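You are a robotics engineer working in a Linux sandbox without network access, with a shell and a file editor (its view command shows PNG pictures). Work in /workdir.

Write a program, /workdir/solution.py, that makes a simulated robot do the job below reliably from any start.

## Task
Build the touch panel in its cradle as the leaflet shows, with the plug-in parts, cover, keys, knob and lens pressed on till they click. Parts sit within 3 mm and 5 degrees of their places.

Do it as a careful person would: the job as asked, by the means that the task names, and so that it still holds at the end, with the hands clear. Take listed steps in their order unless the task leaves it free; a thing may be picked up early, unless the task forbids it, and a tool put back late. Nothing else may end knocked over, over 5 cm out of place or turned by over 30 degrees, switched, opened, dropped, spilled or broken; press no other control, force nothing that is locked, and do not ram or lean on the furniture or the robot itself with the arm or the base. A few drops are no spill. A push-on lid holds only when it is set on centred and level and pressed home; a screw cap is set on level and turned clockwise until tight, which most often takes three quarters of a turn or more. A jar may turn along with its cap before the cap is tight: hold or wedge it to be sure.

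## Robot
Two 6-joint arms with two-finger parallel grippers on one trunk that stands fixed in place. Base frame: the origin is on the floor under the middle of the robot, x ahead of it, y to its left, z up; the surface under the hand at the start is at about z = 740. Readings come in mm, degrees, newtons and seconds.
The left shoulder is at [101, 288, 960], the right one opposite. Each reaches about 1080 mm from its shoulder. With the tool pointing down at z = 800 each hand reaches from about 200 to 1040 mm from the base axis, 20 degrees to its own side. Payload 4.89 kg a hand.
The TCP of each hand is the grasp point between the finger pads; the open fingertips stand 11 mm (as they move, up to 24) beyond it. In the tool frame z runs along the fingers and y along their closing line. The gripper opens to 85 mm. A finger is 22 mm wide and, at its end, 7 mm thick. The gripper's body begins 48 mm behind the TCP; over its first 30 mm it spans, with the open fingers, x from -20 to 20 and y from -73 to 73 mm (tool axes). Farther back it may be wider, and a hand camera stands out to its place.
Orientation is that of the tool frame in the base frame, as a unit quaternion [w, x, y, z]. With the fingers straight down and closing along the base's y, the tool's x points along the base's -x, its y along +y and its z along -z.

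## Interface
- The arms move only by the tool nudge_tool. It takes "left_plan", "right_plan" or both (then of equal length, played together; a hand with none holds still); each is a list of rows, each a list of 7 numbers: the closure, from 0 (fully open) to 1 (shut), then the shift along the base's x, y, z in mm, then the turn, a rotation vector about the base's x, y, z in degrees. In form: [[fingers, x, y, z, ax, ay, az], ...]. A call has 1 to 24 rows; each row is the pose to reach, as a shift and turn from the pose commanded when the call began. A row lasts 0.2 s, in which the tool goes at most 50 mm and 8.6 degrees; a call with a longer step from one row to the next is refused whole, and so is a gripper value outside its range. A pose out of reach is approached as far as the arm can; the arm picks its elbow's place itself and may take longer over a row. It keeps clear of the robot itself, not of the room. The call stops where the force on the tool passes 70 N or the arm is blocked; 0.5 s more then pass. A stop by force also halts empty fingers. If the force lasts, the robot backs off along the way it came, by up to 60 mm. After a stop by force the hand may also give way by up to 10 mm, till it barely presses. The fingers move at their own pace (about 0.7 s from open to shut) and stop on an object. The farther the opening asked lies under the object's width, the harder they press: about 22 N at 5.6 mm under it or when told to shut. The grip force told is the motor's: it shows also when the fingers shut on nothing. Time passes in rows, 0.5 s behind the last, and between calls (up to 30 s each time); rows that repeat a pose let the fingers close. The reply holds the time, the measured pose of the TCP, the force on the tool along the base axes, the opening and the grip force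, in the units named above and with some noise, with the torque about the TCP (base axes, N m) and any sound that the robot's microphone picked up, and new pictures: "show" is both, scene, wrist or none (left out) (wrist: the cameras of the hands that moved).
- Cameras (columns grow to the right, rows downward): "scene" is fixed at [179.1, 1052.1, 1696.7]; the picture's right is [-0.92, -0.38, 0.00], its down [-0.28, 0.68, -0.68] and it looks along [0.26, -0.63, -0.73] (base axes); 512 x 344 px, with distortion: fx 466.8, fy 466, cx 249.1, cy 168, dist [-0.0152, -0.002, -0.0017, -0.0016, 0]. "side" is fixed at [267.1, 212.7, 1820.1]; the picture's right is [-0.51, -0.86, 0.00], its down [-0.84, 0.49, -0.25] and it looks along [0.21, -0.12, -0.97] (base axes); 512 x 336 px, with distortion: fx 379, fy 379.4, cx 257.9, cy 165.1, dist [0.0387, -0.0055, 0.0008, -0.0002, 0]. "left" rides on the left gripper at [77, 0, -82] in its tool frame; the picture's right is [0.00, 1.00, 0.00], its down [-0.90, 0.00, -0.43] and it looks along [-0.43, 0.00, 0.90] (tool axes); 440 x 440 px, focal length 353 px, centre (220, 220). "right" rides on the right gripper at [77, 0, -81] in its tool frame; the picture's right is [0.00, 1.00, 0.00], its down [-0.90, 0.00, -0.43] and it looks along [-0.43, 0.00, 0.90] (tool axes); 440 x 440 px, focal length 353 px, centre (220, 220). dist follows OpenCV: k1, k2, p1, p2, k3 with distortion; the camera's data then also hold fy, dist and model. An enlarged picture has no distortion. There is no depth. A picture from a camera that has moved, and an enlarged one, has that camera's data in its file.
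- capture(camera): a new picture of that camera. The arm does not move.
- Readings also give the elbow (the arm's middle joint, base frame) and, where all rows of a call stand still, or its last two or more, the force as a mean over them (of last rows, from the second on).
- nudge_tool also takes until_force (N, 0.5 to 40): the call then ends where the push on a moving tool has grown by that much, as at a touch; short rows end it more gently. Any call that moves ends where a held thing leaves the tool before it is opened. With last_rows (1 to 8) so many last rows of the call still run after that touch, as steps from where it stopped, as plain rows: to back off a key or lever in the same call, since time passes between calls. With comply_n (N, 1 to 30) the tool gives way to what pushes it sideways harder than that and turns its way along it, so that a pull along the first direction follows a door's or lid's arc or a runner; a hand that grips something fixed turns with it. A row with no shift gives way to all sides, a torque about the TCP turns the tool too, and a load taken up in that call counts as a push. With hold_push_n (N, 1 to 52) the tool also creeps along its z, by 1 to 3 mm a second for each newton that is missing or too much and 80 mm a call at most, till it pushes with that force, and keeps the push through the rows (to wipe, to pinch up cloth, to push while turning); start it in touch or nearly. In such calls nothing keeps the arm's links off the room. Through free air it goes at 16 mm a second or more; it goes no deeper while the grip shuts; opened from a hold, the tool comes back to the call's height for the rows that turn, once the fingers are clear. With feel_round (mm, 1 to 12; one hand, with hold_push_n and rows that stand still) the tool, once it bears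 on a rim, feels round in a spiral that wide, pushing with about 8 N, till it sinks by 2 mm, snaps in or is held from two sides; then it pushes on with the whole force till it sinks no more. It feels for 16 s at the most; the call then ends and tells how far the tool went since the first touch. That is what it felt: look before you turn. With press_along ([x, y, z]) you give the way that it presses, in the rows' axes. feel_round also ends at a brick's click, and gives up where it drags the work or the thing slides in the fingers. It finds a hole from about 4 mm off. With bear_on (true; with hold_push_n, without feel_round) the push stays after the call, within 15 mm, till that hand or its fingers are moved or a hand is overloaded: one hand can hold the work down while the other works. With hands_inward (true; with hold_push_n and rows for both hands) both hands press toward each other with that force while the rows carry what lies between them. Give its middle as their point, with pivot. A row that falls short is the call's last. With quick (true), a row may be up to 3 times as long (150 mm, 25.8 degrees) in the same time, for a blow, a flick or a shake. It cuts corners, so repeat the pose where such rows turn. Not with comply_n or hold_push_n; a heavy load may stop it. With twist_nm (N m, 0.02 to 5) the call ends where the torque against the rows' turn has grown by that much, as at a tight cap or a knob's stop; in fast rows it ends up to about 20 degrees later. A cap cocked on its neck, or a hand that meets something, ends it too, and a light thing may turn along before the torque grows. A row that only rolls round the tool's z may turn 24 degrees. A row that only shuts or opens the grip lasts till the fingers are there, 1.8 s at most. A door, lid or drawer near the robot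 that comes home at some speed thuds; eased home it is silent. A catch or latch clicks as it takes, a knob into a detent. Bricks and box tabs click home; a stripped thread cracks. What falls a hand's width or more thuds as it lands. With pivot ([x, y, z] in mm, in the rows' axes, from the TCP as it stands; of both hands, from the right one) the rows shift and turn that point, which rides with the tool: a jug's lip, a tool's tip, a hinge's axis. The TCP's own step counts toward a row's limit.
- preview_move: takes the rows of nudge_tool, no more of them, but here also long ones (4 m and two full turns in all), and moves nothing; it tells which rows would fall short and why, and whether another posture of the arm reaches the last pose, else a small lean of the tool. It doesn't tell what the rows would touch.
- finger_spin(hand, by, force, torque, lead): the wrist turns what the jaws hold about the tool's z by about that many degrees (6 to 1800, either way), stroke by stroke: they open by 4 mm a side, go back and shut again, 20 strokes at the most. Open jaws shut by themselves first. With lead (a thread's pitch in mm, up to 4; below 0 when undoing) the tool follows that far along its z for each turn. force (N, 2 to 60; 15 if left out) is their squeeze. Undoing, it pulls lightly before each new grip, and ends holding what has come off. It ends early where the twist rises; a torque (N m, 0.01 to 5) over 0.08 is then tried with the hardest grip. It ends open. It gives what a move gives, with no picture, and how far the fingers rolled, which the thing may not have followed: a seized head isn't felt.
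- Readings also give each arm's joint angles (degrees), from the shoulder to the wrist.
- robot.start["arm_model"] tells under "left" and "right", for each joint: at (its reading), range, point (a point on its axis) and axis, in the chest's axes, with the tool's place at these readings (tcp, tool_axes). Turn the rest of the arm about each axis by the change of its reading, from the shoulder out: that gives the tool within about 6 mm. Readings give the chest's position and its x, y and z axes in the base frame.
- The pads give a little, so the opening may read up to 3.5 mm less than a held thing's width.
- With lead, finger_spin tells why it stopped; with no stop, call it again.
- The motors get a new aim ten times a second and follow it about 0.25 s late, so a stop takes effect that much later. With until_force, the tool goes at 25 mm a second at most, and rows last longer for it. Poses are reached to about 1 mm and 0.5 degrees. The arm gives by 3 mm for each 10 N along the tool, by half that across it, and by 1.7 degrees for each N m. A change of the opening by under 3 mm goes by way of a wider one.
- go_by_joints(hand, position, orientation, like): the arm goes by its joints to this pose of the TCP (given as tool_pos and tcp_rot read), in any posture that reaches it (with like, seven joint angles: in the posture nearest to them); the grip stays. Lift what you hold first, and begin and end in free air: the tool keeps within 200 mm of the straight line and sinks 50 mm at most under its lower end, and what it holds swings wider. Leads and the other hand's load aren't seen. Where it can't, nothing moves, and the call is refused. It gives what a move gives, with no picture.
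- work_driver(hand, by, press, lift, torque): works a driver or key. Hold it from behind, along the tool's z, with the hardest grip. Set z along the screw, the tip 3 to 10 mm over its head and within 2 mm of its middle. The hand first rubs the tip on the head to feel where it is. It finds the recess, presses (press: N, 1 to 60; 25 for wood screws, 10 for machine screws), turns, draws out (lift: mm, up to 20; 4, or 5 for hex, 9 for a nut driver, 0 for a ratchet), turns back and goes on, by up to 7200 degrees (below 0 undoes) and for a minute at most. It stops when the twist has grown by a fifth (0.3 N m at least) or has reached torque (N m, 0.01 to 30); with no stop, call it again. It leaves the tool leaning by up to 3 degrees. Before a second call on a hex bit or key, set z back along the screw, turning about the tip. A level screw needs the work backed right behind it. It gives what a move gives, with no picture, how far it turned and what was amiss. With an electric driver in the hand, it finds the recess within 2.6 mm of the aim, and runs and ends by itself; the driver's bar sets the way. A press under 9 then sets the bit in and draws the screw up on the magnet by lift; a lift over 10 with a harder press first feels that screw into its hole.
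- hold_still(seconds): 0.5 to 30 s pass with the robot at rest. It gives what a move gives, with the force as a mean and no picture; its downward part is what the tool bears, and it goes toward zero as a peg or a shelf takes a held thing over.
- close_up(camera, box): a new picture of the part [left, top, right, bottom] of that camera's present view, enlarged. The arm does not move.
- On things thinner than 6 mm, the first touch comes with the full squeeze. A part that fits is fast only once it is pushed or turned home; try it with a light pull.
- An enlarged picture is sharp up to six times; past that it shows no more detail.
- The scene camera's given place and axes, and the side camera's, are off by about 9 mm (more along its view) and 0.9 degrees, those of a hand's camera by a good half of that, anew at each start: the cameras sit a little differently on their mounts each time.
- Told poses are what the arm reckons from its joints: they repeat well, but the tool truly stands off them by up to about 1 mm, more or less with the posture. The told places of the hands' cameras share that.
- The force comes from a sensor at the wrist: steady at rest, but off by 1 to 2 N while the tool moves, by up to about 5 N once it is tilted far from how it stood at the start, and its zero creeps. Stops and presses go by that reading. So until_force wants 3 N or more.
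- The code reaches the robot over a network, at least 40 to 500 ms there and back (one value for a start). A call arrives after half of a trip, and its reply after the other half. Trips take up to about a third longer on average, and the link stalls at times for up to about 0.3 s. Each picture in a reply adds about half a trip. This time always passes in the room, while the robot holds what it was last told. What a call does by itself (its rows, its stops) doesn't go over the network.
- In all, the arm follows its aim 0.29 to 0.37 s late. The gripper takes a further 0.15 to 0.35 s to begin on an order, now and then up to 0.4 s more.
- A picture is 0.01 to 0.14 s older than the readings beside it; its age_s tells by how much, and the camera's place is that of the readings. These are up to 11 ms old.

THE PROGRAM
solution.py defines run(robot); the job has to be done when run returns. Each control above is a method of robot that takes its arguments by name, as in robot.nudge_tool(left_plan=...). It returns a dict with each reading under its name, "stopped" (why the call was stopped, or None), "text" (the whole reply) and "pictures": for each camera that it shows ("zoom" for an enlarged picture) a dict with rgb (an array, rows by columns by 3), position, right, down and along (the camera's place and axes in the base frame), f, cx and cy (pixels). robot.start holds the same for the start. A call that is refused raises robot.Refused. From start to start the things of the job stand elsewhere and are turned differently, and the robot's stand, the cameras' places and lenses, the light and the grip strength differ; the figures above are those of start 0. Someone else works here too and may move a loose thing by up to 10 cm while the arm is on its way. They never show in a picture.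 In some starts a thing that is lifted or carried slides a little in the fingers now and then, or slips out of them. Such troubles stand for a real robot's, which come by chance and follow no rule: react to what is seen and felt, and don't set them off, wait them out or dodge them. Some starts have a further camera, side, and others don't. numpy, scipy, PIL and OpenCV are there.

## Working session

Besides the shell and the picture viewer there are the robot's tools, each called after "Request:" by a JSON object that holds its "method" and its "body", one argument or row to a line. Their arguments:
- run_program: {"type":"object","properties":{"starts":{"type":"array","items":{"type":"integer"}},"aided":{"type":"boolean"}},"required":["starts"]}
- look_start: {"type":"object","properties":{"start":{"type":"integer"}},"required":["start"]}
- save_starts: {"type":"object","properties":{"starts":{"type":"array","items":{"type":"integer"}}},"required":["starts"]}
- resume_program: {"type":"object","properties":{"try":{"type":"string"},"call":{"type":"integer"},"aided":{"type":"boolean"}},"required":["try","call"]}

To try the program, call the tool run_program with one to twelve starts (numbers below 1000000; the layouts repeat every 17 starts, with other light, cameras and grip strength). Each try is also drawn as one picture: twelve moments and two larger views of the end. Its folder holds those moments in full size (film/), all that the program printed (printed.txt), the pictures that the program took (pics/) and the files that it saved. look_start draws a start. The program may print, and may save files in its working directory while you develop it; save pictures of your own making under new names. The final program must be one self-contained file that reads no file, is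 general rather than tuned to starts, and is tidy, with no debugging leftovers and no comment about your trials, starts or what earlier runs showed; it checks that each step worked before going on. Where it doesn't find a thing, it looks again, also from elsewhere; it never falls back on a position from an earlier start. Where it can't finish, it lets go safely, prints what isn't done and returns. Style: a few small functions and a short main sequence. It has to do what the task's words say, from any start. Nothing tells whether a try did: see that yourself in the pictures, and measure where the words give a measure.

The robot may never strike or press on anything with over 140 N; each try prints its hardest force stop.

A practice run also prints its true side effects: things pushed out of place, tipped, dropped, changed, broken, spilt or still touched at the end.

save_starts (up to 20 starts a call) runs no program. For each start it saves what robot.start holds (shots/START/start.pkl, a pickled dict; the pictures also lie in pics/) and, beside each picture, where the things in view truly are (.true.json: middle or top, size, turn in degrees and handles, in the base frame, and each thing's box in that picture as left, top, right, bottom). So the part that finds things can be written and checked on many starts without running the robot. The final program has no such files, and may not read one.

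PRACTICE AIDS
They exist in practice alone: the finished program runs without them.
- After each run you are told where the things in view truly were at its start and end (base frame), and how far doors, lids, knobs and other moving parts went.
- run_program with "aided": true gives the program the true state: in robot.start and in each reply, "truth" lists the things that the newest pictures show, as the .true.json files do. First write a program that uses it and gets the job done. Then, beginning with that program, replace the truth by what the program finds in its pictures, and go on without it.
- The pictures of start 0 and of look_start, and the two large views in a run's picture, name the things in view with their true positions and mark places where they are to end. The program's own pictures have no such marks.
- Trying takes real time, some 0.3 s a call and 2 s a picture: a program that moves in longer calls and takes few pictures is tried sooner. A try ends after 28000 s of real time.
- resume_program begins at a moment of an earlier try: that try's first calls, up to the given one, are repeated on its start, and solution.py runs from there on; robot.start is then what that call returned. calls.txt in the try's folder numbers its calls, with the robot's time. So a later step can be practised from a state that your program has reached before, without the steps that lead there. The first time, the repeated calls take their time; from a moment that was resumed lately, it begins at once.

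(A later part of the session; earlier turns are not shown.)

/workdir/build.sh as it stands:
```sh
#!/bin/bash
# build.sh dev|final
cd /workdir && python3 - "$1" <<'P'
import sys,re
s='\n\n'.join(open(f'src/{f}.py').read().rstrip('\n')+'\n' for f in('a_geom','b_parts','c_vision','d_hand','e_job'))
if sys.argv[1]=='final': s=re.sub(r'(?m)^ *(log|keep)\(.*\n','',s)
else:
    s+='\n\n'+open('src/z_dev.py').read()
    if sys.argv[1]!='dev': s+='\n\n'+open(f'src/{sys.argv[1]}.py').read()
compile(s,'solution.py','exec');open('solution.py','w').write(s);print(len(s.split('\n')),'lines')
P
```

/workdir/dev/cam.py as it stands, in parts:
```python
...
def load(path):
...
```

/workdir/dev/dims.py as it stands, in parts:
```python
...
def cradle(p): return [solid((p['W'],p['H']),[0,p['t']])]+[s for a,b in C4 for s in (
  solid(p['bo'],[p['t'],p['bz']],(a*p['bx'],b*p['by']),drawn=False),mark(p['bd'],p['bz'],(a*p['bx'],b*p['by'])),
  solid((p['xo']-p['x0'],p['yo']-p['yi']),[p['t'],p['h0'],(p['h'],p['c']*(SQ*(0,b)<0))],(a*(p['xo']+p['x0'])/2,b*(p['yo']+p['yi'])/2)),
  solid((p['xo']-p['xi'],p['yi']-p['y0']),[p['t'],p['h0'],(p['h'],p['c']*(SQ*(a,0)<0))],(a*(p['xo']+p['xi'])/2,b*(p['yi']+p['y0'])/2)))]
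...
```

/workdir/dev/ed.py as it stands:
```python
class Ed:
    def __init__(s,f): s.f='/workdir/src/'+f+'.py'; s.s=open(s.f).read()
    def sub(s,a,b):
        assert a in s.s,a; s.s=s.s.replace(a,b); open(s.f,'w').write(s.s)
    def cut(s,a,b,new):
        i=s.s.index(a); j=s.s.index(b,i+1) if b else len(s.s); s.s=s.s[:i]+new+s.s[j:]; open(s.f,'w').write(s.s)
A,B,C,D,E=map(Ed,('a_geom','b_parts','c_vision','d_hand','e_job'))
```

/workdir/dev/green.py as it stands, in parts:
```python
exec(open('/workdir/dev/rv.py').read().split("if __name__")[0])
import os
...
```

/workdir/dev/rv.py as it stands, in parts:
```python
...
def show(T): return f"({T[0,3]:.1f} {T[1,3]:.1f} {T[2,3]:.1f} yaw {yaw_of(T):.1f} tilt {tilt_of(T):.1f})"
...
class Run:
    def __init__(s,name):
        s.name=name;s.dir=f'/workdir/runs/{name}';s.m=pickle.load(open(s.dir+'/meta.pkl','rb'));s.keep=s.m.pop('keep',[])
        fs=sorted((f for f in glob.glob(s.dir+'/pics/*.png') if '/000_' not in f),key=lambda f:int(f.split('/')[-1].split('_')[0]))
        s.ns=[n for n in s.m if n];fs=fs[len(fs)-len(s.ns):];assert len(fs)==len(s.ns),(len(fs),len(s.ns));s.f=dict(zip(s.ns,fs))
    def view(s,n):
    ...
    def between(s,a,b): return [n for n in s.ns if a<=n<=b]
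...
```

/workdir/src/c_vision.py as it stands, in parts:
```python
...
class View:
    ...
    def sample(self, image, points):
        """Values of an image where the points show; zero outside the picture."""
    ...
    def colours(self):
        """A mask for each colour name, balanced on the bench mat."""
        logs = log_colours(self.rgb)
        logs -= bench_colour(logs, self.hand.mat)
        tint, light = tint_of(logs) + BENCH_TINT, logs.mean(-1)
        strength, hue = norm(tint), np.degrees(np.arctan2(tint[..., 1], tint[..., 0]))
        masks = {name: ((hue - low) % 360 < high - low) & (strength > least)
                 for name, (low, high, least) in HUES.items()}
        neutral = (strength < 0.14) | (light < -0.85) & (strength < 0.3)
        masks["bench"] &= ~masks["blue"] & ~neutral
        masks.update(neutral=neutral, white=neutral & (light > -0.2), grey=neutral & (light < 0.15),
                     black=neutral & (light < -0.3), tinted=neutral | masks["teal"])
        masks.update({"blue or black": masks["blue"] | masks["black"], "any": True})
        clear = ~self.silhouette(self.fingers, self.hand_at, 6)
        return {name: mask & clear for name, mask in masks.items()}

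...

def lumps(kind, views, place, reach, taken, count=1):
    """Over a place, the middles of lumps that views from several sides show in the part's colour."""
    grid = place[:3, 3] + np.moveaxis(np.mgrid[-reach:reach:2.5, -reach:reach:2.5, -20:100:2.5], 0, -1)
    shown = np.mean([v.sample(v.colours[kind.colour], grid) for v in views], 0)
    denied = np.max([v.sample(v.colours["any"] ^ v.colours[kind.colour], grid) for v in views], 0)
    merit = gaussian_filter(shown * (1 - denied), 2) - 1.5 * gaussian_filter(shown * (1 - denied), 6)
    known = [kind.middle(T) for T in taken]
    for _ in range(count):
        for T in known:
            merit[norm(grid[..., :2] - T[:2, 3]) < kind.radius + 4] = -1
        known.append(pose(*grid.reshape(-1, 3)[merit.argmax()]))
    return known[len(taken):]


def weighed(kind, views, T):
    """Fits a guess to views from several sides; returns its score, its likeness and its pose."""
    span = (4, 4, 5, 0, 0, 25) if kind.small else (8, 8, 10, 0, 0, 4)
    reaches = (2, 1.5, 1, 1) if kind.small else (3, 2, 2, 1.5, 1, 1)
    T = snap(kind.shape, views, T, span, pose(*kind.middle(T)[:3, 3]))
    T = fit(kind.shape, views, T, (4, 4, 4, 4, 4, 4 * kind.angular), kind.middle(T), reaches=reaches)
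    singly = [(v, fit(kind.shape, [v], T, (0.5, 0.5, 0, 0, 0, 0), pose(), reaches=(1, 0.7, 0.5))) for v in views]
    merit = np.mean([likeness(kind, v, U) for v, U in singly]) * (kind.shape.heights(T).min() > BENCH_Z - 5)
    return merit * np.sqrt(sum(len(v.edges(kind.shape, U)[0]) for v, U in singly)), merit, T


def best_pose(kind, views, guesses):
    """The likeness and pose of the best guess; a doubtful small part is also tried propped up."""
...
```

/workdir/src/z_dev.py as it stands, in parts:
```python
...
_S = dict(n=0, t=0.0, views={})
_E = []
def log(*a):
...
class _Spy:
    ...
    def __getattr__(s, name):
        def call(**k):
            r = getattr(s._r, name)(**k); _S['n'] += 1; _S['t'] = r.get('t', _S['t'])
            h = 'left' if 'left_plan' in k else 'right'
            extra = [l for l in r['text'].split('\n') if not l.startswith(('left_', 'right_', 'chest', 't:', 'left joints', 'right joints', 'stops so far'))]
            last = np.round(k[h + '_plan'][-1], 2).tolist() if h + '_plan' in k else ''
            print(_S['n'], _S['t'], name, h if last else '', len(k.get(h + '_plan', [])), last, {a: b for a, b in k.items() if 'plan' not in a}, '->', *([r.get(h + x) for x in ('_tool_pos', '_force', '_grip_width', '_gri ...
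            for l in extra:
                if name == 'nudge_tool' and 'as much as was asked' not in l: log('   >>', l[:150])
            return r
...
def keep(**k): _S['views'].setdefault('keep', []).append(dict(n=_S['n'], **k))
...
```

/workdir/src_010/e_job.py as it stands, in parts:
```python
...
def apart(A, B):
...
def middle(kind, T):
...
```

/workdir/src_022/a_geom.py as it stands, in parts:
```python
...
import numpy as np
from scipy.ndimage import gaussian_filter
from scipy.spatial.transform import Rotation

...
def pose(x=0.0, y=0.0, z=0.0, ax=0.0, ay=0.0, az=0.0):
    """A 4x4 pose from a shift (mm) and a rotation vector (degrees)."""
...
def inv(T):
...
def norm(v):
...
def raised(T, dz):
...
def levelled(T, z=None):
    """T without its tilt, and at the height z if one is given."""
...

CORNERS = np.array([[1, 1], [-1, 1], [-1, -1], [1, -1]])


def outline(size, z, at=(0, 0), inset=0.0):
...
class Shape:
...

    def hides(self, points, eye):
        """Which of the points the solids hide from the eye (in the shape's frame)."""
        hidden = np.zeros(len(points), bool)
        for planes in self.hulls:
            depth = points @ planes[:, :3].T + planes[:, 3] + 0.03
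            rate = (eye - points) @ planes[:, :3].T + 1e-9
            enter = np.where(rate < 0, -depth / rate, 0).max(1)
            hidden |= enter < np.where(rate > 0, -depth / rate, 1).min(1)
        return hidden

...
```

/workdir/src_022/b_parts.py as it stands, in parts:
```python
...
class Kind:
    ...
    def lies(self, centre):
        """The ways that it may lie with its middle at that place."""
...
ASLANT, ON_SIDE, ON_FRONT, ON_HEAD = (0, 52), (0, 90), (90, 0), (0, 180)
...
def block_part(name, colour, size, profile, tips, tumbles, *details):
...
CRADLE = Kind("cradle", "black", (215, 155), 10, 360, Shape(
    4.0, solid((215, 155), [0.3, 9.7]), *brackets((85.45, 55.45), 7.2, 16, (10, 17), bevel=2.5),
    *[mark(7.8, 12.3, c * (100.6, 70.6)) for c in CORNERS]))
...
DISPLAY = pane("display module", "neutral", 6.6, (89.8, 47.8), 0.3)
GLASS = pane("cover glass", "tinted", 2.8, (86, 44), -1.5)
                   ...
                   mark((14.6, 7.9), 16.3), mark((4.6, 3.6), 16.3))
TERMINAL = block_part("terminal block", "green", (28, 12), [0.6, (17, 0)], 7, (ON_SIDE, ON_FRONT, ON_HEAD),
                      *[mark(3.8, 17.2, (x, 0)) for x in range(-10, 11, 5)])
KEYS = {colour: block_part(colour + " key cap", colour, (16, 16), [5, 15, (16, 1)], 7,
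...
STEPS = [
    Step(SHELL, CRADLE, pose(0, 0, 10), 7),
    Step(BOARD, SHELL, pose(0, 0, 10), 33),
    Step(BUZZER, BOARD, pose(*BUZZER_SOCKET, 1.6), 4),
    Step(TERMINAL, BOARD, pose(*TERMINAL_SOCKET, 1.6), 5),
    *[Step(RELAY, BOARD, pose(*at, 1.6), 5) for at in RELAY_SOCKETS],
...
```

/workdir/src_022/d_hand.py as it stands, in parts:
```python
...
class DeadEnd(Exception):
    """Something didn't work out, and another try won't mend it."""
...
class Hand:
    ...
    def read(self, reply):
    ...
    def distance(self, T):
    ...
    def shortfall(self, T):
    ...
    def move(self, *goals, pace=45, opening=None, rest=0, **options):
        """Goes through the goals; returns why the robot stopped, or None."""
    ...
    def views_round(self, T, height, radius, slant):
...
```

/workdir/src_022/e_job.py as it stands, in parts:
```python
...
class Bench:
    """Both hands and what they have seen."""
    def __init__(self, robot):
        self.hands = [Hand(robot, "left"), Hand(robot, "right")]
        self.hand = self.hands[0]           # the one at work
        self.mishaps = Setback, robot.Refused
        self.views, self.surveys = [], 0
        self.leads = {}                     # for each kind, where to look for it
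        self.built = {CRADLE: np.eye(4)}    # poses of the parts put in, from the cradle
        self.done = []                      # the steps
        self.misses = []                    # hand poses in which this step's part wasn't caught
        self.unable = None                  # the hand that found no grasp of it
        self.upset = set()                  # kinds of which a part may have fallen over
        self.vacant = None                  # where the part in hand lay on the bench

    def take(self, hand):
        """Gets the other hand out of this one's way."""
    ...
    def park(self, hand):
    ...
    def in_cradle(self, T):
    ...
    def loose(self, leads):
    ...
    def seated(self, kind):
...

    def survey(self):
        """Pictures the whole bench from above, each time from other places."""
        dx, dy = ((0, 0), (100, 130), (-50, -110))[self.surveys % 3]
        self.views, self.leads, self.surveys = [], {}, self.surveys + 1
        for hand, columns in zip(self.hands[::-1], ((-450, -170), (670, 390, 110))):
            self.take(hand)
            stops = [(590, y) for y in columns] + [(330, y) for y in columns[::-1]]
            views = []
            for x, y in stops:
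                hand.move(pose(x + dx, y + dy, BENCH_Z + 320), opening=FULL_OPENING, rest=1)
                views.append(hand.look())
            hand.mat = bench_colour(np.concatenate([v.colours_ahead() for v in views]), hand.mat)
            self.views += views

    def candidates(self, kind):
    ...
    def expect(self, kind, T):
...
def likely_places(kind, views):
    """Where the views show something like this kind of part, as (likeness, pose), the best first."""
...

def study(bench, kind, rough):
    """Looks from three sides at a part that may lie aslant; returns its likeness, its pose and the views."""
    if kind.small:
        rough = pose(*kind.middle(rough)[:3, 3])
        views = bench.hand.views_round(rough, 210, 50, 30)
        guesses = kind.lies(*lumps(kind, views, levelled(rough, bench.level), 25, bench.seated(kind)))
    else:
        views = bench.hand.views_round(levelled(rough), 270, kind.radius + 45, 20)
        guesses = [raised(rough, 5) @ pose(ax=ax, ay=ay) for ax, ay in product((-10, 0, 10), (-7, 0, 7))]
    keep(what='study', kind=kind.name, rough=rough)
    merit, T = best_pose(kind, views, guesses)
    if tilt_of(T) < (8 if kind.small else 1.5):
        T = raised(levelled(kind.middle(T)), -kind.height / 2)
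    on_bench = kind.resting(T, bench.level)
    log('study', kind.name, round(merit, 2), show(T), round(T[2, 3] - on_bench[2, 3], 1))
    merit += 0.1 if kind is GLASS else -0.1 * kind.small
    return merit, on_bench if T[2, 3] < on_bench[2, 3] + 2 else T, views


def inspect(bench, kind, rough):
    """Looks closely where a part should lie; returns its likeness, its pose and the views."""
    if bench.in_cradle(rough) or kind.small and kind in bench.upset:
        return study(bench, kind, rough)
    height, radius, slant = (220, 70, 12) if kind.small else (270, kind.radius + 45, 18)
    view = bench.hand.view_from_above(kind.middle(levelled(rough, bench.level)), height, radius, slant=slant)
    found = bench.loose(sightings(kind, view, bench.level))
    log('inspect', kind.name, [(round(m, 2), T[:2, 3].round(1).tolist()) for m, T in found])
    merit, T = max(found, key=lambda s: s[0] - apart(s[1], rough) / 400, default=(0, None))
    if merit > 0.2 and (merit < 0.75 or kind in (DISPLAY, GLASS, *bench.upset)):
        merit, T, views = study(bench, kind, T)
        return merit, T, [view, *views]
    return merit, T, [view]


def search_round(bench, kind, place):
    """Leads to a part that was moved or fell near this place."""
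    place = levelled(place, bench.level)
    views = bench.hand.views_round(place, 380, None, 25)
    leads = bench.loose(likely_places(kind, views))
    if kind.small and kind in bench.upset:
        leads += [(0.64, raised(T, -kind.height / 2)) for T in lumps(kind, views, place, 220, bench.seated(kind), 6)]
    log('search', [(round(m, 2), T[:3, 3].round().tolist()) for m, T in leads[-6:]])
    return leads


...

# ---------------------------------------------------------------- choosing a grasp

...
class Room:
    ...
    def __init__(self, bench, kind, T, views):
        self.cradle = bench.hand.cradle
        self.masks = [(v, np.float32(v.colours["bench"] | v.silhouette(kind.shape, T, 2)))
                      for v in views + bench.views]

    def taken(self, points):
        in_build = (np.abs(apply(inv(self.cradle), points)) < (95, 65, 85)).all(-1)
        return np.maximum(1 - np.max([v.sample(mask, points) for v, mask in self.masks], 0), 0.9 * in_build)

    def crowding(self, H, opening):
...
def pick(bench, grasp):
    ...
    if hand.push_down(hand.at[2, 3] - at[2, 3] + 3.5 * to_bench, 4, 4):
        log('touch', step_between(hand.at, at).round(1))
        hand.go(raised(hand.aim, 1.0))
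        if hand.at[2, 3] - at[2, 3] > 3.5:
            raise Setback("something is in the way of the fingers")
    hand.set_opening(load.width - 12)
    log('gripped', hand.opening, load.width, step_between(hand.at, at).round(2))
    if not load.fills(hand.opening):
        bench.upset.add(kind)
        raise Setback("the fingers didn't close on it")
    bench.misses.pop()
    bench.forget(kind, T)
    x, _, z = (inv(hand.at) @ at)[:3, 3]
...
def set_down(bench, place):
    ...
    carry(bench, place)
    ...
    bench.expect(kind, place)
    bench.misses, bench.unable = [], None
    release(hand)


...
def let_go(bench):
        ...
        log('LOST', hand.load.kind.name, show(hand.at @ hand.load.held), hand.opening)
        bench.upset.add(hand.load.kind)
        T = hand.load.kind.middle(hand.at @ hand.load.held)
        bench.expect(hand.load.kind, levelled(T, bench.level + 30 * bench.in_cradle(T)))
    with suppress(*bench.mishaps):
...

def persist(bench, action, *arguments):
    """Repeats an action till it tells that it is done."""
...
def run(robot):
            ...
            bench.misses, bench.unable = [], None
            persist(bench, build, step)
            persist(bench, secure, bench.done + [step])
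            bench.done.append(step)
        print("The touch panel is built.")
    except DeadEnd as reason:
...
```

```bash
cd /workdir && python3 - <<'P'
exec(open('/workdir/dev/ed.py').read())
A.sub('import gaussian_filter\n','import gaussian_filter, map_coordinates\n')
A.sub('''    def hides(self, points, eye):''','''    def relief(self, T):
        """A map of its heights at the pose T, one cell to the mm."""
        tops = np.zeros((2 * MAP_MIDDLE,) * 2)
        for V in sorted((apply(T, vertices) for vertices in self.vertices), key=lambda V: V[:, 2].max()):
            corners = (V[:, :2] + MAP_MIDDLE).round().astype(np.int32)
            cv2.fillConvexPoly(tops, cv2.convexHull(corners), V[:, 2].max())
        return tops

    def hides(self, points, eye):''')
A.sub('''CORNERS = np.array([[1, 1], [-1, 1], [-1, -1], [1, -1]])
''','''CORNERS = np.array([[1, 1], [-1, 1], [-1, -1], [1, -1]])
MAP_MIDDLE = 120
''')
B.sub('block_part("terminal block", "green", (28, 12), [0.6, (17, 0)], 7, (ON_SIDE, ON_FRONT, ON_HEAD),\n                      *[',
      'block_part("terminal block", "vivid green", (28, 12), [0.6, (17, 0)], 7,\n                      (ON_SIDE, ON_FRONT, ON_HEAD), *[')
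C.sub('''        masks.update({"blue or black": masks["blue"] | masks["black"], "any": True})
''','''        masks.update({"blue or black": masks["blue"] | masks["black"], "any": True,
                      "vivid green": masks["green"] & (strength + logs[..., 1] / 2 > 0.6)})
''')
C.cut('def lumps(','def weighed(','')
E.sub('''        self.done = []                      # the steps
''','''        self.done = []                      # the steps
        self.relief = CRADLE.shape.relief(pose())
''')
E.sub('''        self.upset = set()                  # kinds of which a part may have fallen over
''','''        self.upset = None                   # where this step's part fell or was knocked
''')
E.sub('''    def survey(self):''','''    def headroom(self, points):
        """How high the points lie over the bench, the cradle and what is built in it."""
        x, y, z = np.moveaxis(apply(inv(self.hand.cradle), points), -1, 0)
        return z - map_coordinates(self.relief, [y + MAP_MIDDLE, x + MAP_MIDDLE], order=0)

    def tick_off(self, step):
        self.done.append(step)
        self.relief = np.maximum(self.relief, step.kind.shape.relief(self.built[step.kind]))
        self.misses, self.unable, self.upset = [], None, None

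    def survey(self):''')
E.sub('''def study(bench, kind, rough):''','''def lumps(bench, kind, views, place, reach, count=1, tried=()):
    """Round a place, the middles of lumps that views from several sides show in the part's colour."""
    grid = np.moveaxis(np.mgrid[-reach:reach:2.5, -reach:reach:2.5, -20:100:2.5], 0, -1)
    grid += levelled(place, bench.level)[:3, 3]
    shown = np.mean([v.sample(v.colours[kind.colour], grid) for v in views], 0)
    denied = np.max([v.sample(v.colours["any"] ^ v.colours[kind.colour], grid) for v in views], 0)
    filled = shown * (1 - denied) * (bench.headroom(grid) > 1)
    merit = gaussian_filter(filled, 2) - 1.5 * gaussian_filter(filled, 6)
    known = [kind.middle(T) for T in (*bench.seated(kind), *tried)]
    for _ in range(count):
        for T in known:
            merit[norm(grid[..., :2] - T[:2, 3]) < kind.radius + 4] = -1
        known.append(pose(*grid.reshape(-1, 3)[merit.argmax()]))
    return known[-count:]


def study(bench, kind, rough):''')
E.sub('lumps(kind, views, levelled(rough, bench.level), 25, bench.seated(kind))','lumps(bench, kind, views, rough, 25)')
E.sub('''    if bench.in_cradle(rough) or kind.small and kind in bench.upset:
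''','''    upset = bench.upset is not None
    if bench.in_cradle(rough) or kind.small and upset:
''')
E.sub('(merit < 0.75 or kind in (DISPLAY, GLASS, *bench.upset))','(merit < 0.75 or upset or kind in (DISPLAY, GLASS))')
E.cut('def search_round(','# ---------------------------------------------------------------- choosing a grasp','''def search_round(bench, kind, place, tried=()):
    """Leads to a part that was moved or fell near this place."""
    views = bench.hand.views_round(levelled(place, bench.level), 380, None, 25)
    leads = bench.loose(likely_places(kind, views))
    if kind.small and bench.upset is not None:
        leads += [(0.64, raised(T, -kind.height / 2)) for T in lumps(bench, kind, views, place, 220, 6, tried)]
    log('search', [(round(m, 2), T[:3, 3].round().tolist()) for m, T in leads[-6:]])
    keep(what='search', kind=kind.name, rough=place, relief=bench.relief, seated=bench.seated(kind))
    return leads


def find(bench, step):
    """A loose part for this step, seen from close by: its pose and the views of it."""
    kind, target, doubtful, empty = step.kind, bench.target(step), [], []

    def take_hand_for(T):
        bench.take(min(bench.hands, key=lambda h: (
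            h.shortfall(T) + 150 * (h is bench.unable), max(h.distance(T), h.distance(target)))))

    for least in (0.65, 0.58, 0.54):
        leads, tried = bench.candidates(kind), []
        leads += doubtful
        if empty and bench.upset is not None:
            take_hand_for(bench.upset)
            leads += search_round(bench, kind, bench.upset, empty)
        while leads and len(tried) < 8:
            leads.sort(key=lambda s: 0.15 * all(h.shortfall(s[1]) + h.shortfall(target) for h in bench.hands) - s[0])
            promise, rough = leads.pop(0)
            if any(apart(rough, U) < 12 for U in tried):
                continue
            tried.append(rough)
            take_hand_for(rough)
            merit, T, views = inspect(bench, kind, rough)
            if merit > least:
                bench.expect(kind, T)
                return T, views
            if merit > 0.5:
                doubtful.append((merit, T))
            if promise > 0.65:
                leads += search_round(bench, kind, rough)
        empty += tried
        bench.survey()
    raise DeadEnd("it isn't in sight")


''')
E.sub('''    keep(what='study', kind=kind.name, rough=rough)''','''    keep(what='study', kind=kind.name, rough=rough, relief=bench.relief, seated=bench.seated(kind))''')
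E.sub('''        self.cradle = bench.hand.cradle
        self.masks''','''        self.cradle, self.headroom = bench.hand.cradle, bench.headroom
        self.masks''')
E.sub('''        return np.maximum(1 - np.max([v.sample(mask, points) for v, mask in self.masks], 0), 0.9 * in_build)
''','''        unseen = 1 - np.max([v.sample(mask, points) for v, mask in self.masks], 0)
        return np.where(in_build, 0.9 + np.clip(-self.headroom(points) / 4, 0, 2), unseen)
''')
E.sub('''        bench.upset.add(kind)
''','''        bench.upset = T
''')
E.sub('''        bench.upset.add(hand.load.kind)
        T = hand.load.kind.middle(hand.at @ hand.load.held)
''','''        T = bench.upset = hand.load.kind.middle(hand.at @ hand.load.held)
''')
E.sub('''            bench.misses, bench.unable = [], None
            persist(bench, build, step)''','''            persist(bench, build, step)''')
E.sub('            bench.done.append(step)\n','            bench.tick_off(step)\n')
P
grep -n "upset" src/e_job.py
cat > src/x_fall.py <<'P'
_carry = carry
_X = dict(armed=False, kind=None)
def carry(bench, place):
    hand, kind = bench.hand, bench.hand.load.kind
    if not (_X['armed'] and bench.in_cradle(place)): return _carry(bench, place)
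    _X['armed'] = False; rng = _X['rng']
    spot = hand.cradle @ pose(rng.uniform(-95, 95), rng.uniform(-65, 65))
    if rng.random() < 0.25: spot = pose(*rng.uniform(-6, 6, 2)) @ place
    a = rng.uniform(0, 360); d = pose(az=a)[:3, 0] * 22
    _carry(bench, pose(*(spot[:2, 3] - place[:2, 3] - d[:2])) @ place @ pose(az=rng.uniform(-15, 15)))
    log('DROP', kind.name, (inv(hand.cradle) @ spot)[:2, 3].round())
    hand.move(pose(*2.8 * d) @ hand.aim, pace=22, opening=hand.opening + 10)
_study = study
def study(bench, kind, rough):
    out = _study(bench, kind, rough)
    log('truth', [(t.get('middle'), t.get('turn')) for t in _S.get('truth', []) if t.get('name') == kind.name][:5] or str(_S.get('truth'))[:0])
    return out
def _run(robot):
    bench = Bench(robot)
    persist(bench, find_cradle)
    _X['rng'] = np.random.default_rng(int(bench.hand.cradle[0, 3] * 100))
    res = []
    for step in STEPS:
        log('=====', step.kind.name); n = _S['n']
        _X['armed'] = step.kind.small
        try:
            persist(bench, build, step)
            persist(bench, secure, bench.done + [step])
            bench.tick_off(step); ok = ''
        except DeadEnd as why:
            log('FAILED', step.kind.name, why); ok = ' FAIL'
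            bench.misses, bench.unable, bench.upset = [], None, None
            if not step.kind.small: res.append(step.kind.name + ok); break
        if step.kind.small: res.append(f"{step.kind.name[:4]} {_S['n'] - n}{ok}")
    for hand in bench.hands: bench.park(hand)
    _E[:] = [', '.join(res)]
P
python3 - <<'P'
s=open('/workdir/src/z_dev.py').read()
s=s.replace("            h = 'left' if","            if r.get('truth'): _S['truth'] = r['truth']; _S['views'].setdefault('truth', {})[_S['n']] = r['truth']\n            h = 'left' if")
open('/workdir/src/z_dev.py','w').write(s)
s=open('/workdir/dev/rv.py').read()
s=s.replace("s.keep=s.m.pop('keep',[])","s.keep=s.m.pop('keep',[]);s.truth=s.m.pop('truth',{})")
open('/workdir/dev/rv.py','w').write(s)
P
python3 -c "
import json,glob
f=glob.glob('/workdir/shots/*/pics/*.true.json')[0];print(str(json.load(open(f)))[:600])"
cat > dev/term.py <<'P'
exec(open('/workdir/dev/rv.py').read().split("if __name__")[0])
import os
for d in sorted(glob.glob('/workdir/runs/02[12]_start*')):
    r=Run(os.path.basename(d));vs=[r.view(n) for n in r.ns[:10]]
    for v in vs: v.hand.mat=[m['mat'] for n,m in r.m.items() if m['hand']==v.hand.name][-1]
    out=[]
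    for c in('green','vivid green'):
        TERMINAL.colour=c;out.append([(round(m,2),T[:2,3].round().tolist()) for m,T in likely_places(TERMINAL,vs)[:2]])
    print(r.name[9:],*out)
P
python3 dev/term.py
```

```text
66:        self.upset = None                   # where this step's part fell or was knocked
109:        self.misses, self.unable, self.upset = [], None, None
204:    upset = bench.upset is not None
205:    if bench.in_cradle(rough) or kind.small and upset:
212:    if merit > 0.2 and (merit < 0.75 or upset or kind in (DISPLAY, GLASS)):
222:    if kind.small and bench.upset is not None:
240:        if empty and bench.upset is not None:
241:            take_hand_for(bench.upset)
242:            leads += search_round(bench, kind, bench.upset, empty)
469:        bench.upset = T
664:        T = bench.upset = hand.load.kind.middle(hand.at @ hand.load.held)
{'time_s': 0.0, 'things': [{'name': 'back shell', 'centre': [603.0, 231.0, 761.0], 'size': [170.0, 110.0, 43.0], 'yaw': -102.0, 'tilt': 0, 'foot_top_z': [740.0, 783.0], 'box': [127, 99, 177, 140]}, {'name': 'circuit board', 'centre': [444.0, 253.0, 747.0], 'size': [156.0, 96.0, 14.0], 'yaw': -87.0, 'tilt': 0, 'foot_top_z': [740.0, 754.0], 'box': [110, 154, 170, 196]}, {'name': 'spacer', 'centre': [637.0, 22.0, 751.0], 'size': [12.0, 12.0, 22.0], 'yaw': -20.0, 'tilt': 0, 'foot_top_z': [740.0, 762.0], 'box': [215, 95, 219, 101]}, {'name': 'spacer', 'centre': [397.0, 24.0, 751.0], 'size': [12.0, 
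11 [(0.96, [661.0, -76.0]), (0.37, [511.0, 361.0])] [(0.53, [661.0, -76.0]), (0.24, [504.0, 322.0])]
12 [(0.88, [295.0, 66.0]), (0.4, [428.0, 345.0])] [(0.62, [295.0, 66.0]), (0.32, [312.0, -299.0])]
15 [(0.89, [398.0, 159.0]), (0.36, [413.0, -63.0])] [(0.4, [508.0, 402.0]), (0.24, [413.0, -62.0])]
17 [(0.95, [343.0, -180.0]), (0.38, [505.0, 427.0])] [(0.61, [343.0, -180.0]), (0.31, [490.0, 505.0])]
18 [(0.97, [546.0, -250.0]), (0.37, [485.0, 156.0])] [(0.85, [546.0, -250.0]), (0.25, [469.0, 273.0])]
22 [(0.75, [831.0, 156.0]), (0.45, [653.0, 277.0])] [(0.43, [831.0, 156.0]), (0.35, [602.0, 359.0])]
25 [(0.92, [596.0, 23.0]), (0.41, [422.0, 473.0])] [(0.78, [596.0, 23.0]), (0.27, [530.0, 446.0])]
26 [(0.95, [399.0, 340.0]), (0.4, [572.0, 329.0])] [(0.81, [399.0, 340.0]), (0.42, [500.0, 340.0])]
27 [(0.85, [711.0, 86.0]), (0.35, [518.0, 534.0])] [(0.51, [711.0, 86.0]), (0.26, [517.0, 390.0])]
3 [(0.96, [304.0, 67.0]), (0.43, [483.0, 327.0])] [(0.76, [304.0, 67.0]), (0.23, [410.0, 293.0])]
30 [(0.92, [652.0, 224.0]), (0.5, [670.0, 212.0])] [(0.64, [652.0, 224.0]), (0.35, [550.0, 383.0])]
31 [(0.96, [446.0, 35.0]), (0.37, [521.0, 368.0])] [(0.6, [447.0, 43.0]), (0.29, [521.0, 368.0])]
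102 [(0.93, [339.0, -187.0]), (0.39, [404.0, 50.0])] [(0.55, [339.0, -187.0]), (0.28, [491.0, 502.0])]
103 [(0.96, [538.0, -256.0]), (0.39, [551.0, 158.0])] [(0.85, [538.0, -256.0]), (0.29, [467.0, 265.0])]
104 [(0.84, [771.0, -63.0]), (0.4, [624.0, 323.0])] [(0.39, [768.0, -64.0]), (0.26, [470.0, 4.0])]
105 [(0.9, [290.0, 65.0]), (0.45, [476.0, 317.0])] [(0.64, [290.0, 65.0]), (0.24, [680.0, -456.0])]
106 [(0.91, [254.0, 123.0]), (0.35, [217.0, -28.0])] [(0.79, [254.0, 123.0]), (0.35, [348.0, 326.0])]
107 [(0.9, [838.0, 155.0]), (0.41, [664.0, 351.0])] [(0.66, [838.0, 155.0]), (0.33, [611.0, 358.0])]
108 [(0.76, [449.0, 148.0]), (0.42, [555.0, 358.0])] [(0.27, [544.0, 354.0]), (0.25, [519.0, -320.0])]
109 [(0.98, [349.0, 266.0]), (0.39, [397.0, -13.0])] [(0.81, [349.0, 266.0]), (0.33, [515.0, 307.0])]
110 [(0.94, [596.0, 19.0]), (0.42, [427.0, 474.0])] [(0.79, [596.0, 19.0]), (0.24, [397.0, 520.0])]
111 [(0.96, [388.0, 340.0]), (0.42, [543.0, -311.0])] [(0.89, [389.0, 346.0]), (0.26, [493.0, 382.0])]
112 [(0.93, [711.0, 92.0]), (0.43, [518.0, 465.0])] [(0.73, [711.0, 92.0]), (0.21, [431.0, 520.0])]
113 [(0.93, [678.0, -74.0]), (0.41, [511.0, 369.0])] [(0.39, [669.0, -71.0]), (0.33, [471.0, -436.0])]
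```

```bash
cd /workdir && python3 - <<'P'
exec(open('/workdir/dev/ed.py').read())
B.sub('block_part("terminal block", "vivid green", (28, 12), [0.6, (17, 0)], 7,\n                      (ON_SIDE, ON_FRONT, ON_HEAD), *[',
      'block_part("terminal block", "green", (28, 12), [0.6, (17, 0)], 7, (ON_SIDE, ON_FRONT, ON_HEAD),\n                      *[')
E.sub('''    shown = np.mean([v.sample(v.colours[kind.colour], grid) for v in views], 0)
    denied = np.max([v.sample(v.colours["any"] ^ v.colours[kind.colour], grid) for v in views], 0)
''','''    colour = "vivid green" if kind is TERMINAL else kind.colour     # the board is a duller green
    shown = np.mean([v.sample(v.colours[colour], grid) for v in views], 0)
    denied = np.max([v.sample(v.colours["any"] ^ v.colours[colour], grid) for v in views], 0)
''')
s=open('/workdir/src/x_fall.py').read()
s=s.replace("[(t.get('middle'), t.get('turn')) for t in _S.get('truth', []) if t.get('name') == kind.name][:5] or str(_S.get('truth'))[:0]","[(t['centre'], t['tilt']) for t in _things() if t['name'] == kind.name and all(norm(U[:2, 3] - t['centre'][:2]) > 3 for U in bench.seated(kind)) and norm(bench.hand.cradle[:2, 3] - t['centre'][:2]) < 260]")
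s="def _things():\n    t = _S.get('truth', [])\n    return t['things'] if isinstance(t, dict) else t\n"+s
open('/workdir/src/x_fall.py','w').write(s)
P
cat > dev/fb.py <<'P'
exec(open('/workdir/dev/rv.py').read().split("if __name__")[0])
def fake(v,done=(),relief=None,seated=None):
    b=Bench.__new__(Bench);b.hand=v.hand;b.done=[];b.built={CRADLE:np.eye(4)};b.relief=CRADLE.shape.relief(pose())
    for s in done: b.built[s.kind]=b.built[s.host]@s.seat;b.tick_off(s)
    if relief is not None: b.relief=relief;b.seated=lambda k:seated
    return b
P
cat > /tmp/t.py <<'P'
exec(open('/workdir/dev/fb.py').read())
def log(*a): print(*a)
r=Run('022_start107');vs=[r.view(n) for n in(184,187,190)];b=fake(vs[0],STEPS[:3])
print([T[:3,3].round().tolist() for T in lumps(b,TERMINAL,vs,pose(714,27,800),220,6)])
for ns in((174,177,180),r.between(243,252)):
    vs=[r.view(n) for n in ns];L=lumps(b,TERMINAL,vs,pose(700,60,800),25);print(L[0][:3,3])
    m,T=best_pose(TERMINAL,vs,TERMINAL.lies(*L));print(m,show(TERMINAL.middle(T)))
P
python3 /tmp/t.py; ./build.sh x_fall
```

```text
[[692.0, 72.0, 775.0], [542.0, 170.0, 750.0], [689.0, 10.0, 782.0], [672.0, 72.0, 772.0], [706.0, 84.0, 770.0], [494.0, -193.0, 720.0]]
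[695.          72.5        774.97500048]
poses terminal block [(12.9, 0.5, 84, 1), (12.8, 0.49, 83, 1), (12.6, 0.49, 84, 1), (11.7, 0.46, 82, 1), (9.3, 0.39, 85, 1), (8.8, 0.43, 96, -1)]
0.4988654465381359 (693.0 73.0 771.6 yaw 11.0 tilt 84.3)
[687.5         70.         774.97500048]
poses terminal block [(7.1, 0.32, 92, 1), (6.9, 0.29, 90, -1), (6.8, 0.28, 90, -1), (6.2, 0.24, 3, 1), (6.2, 0.24, 3, 1), (6.1, 0.29, 175, -1)]
0.31611881690580595 (691.3 73.5 773.0 yaw 8.8 tilt 92.1)
1592 lines
```

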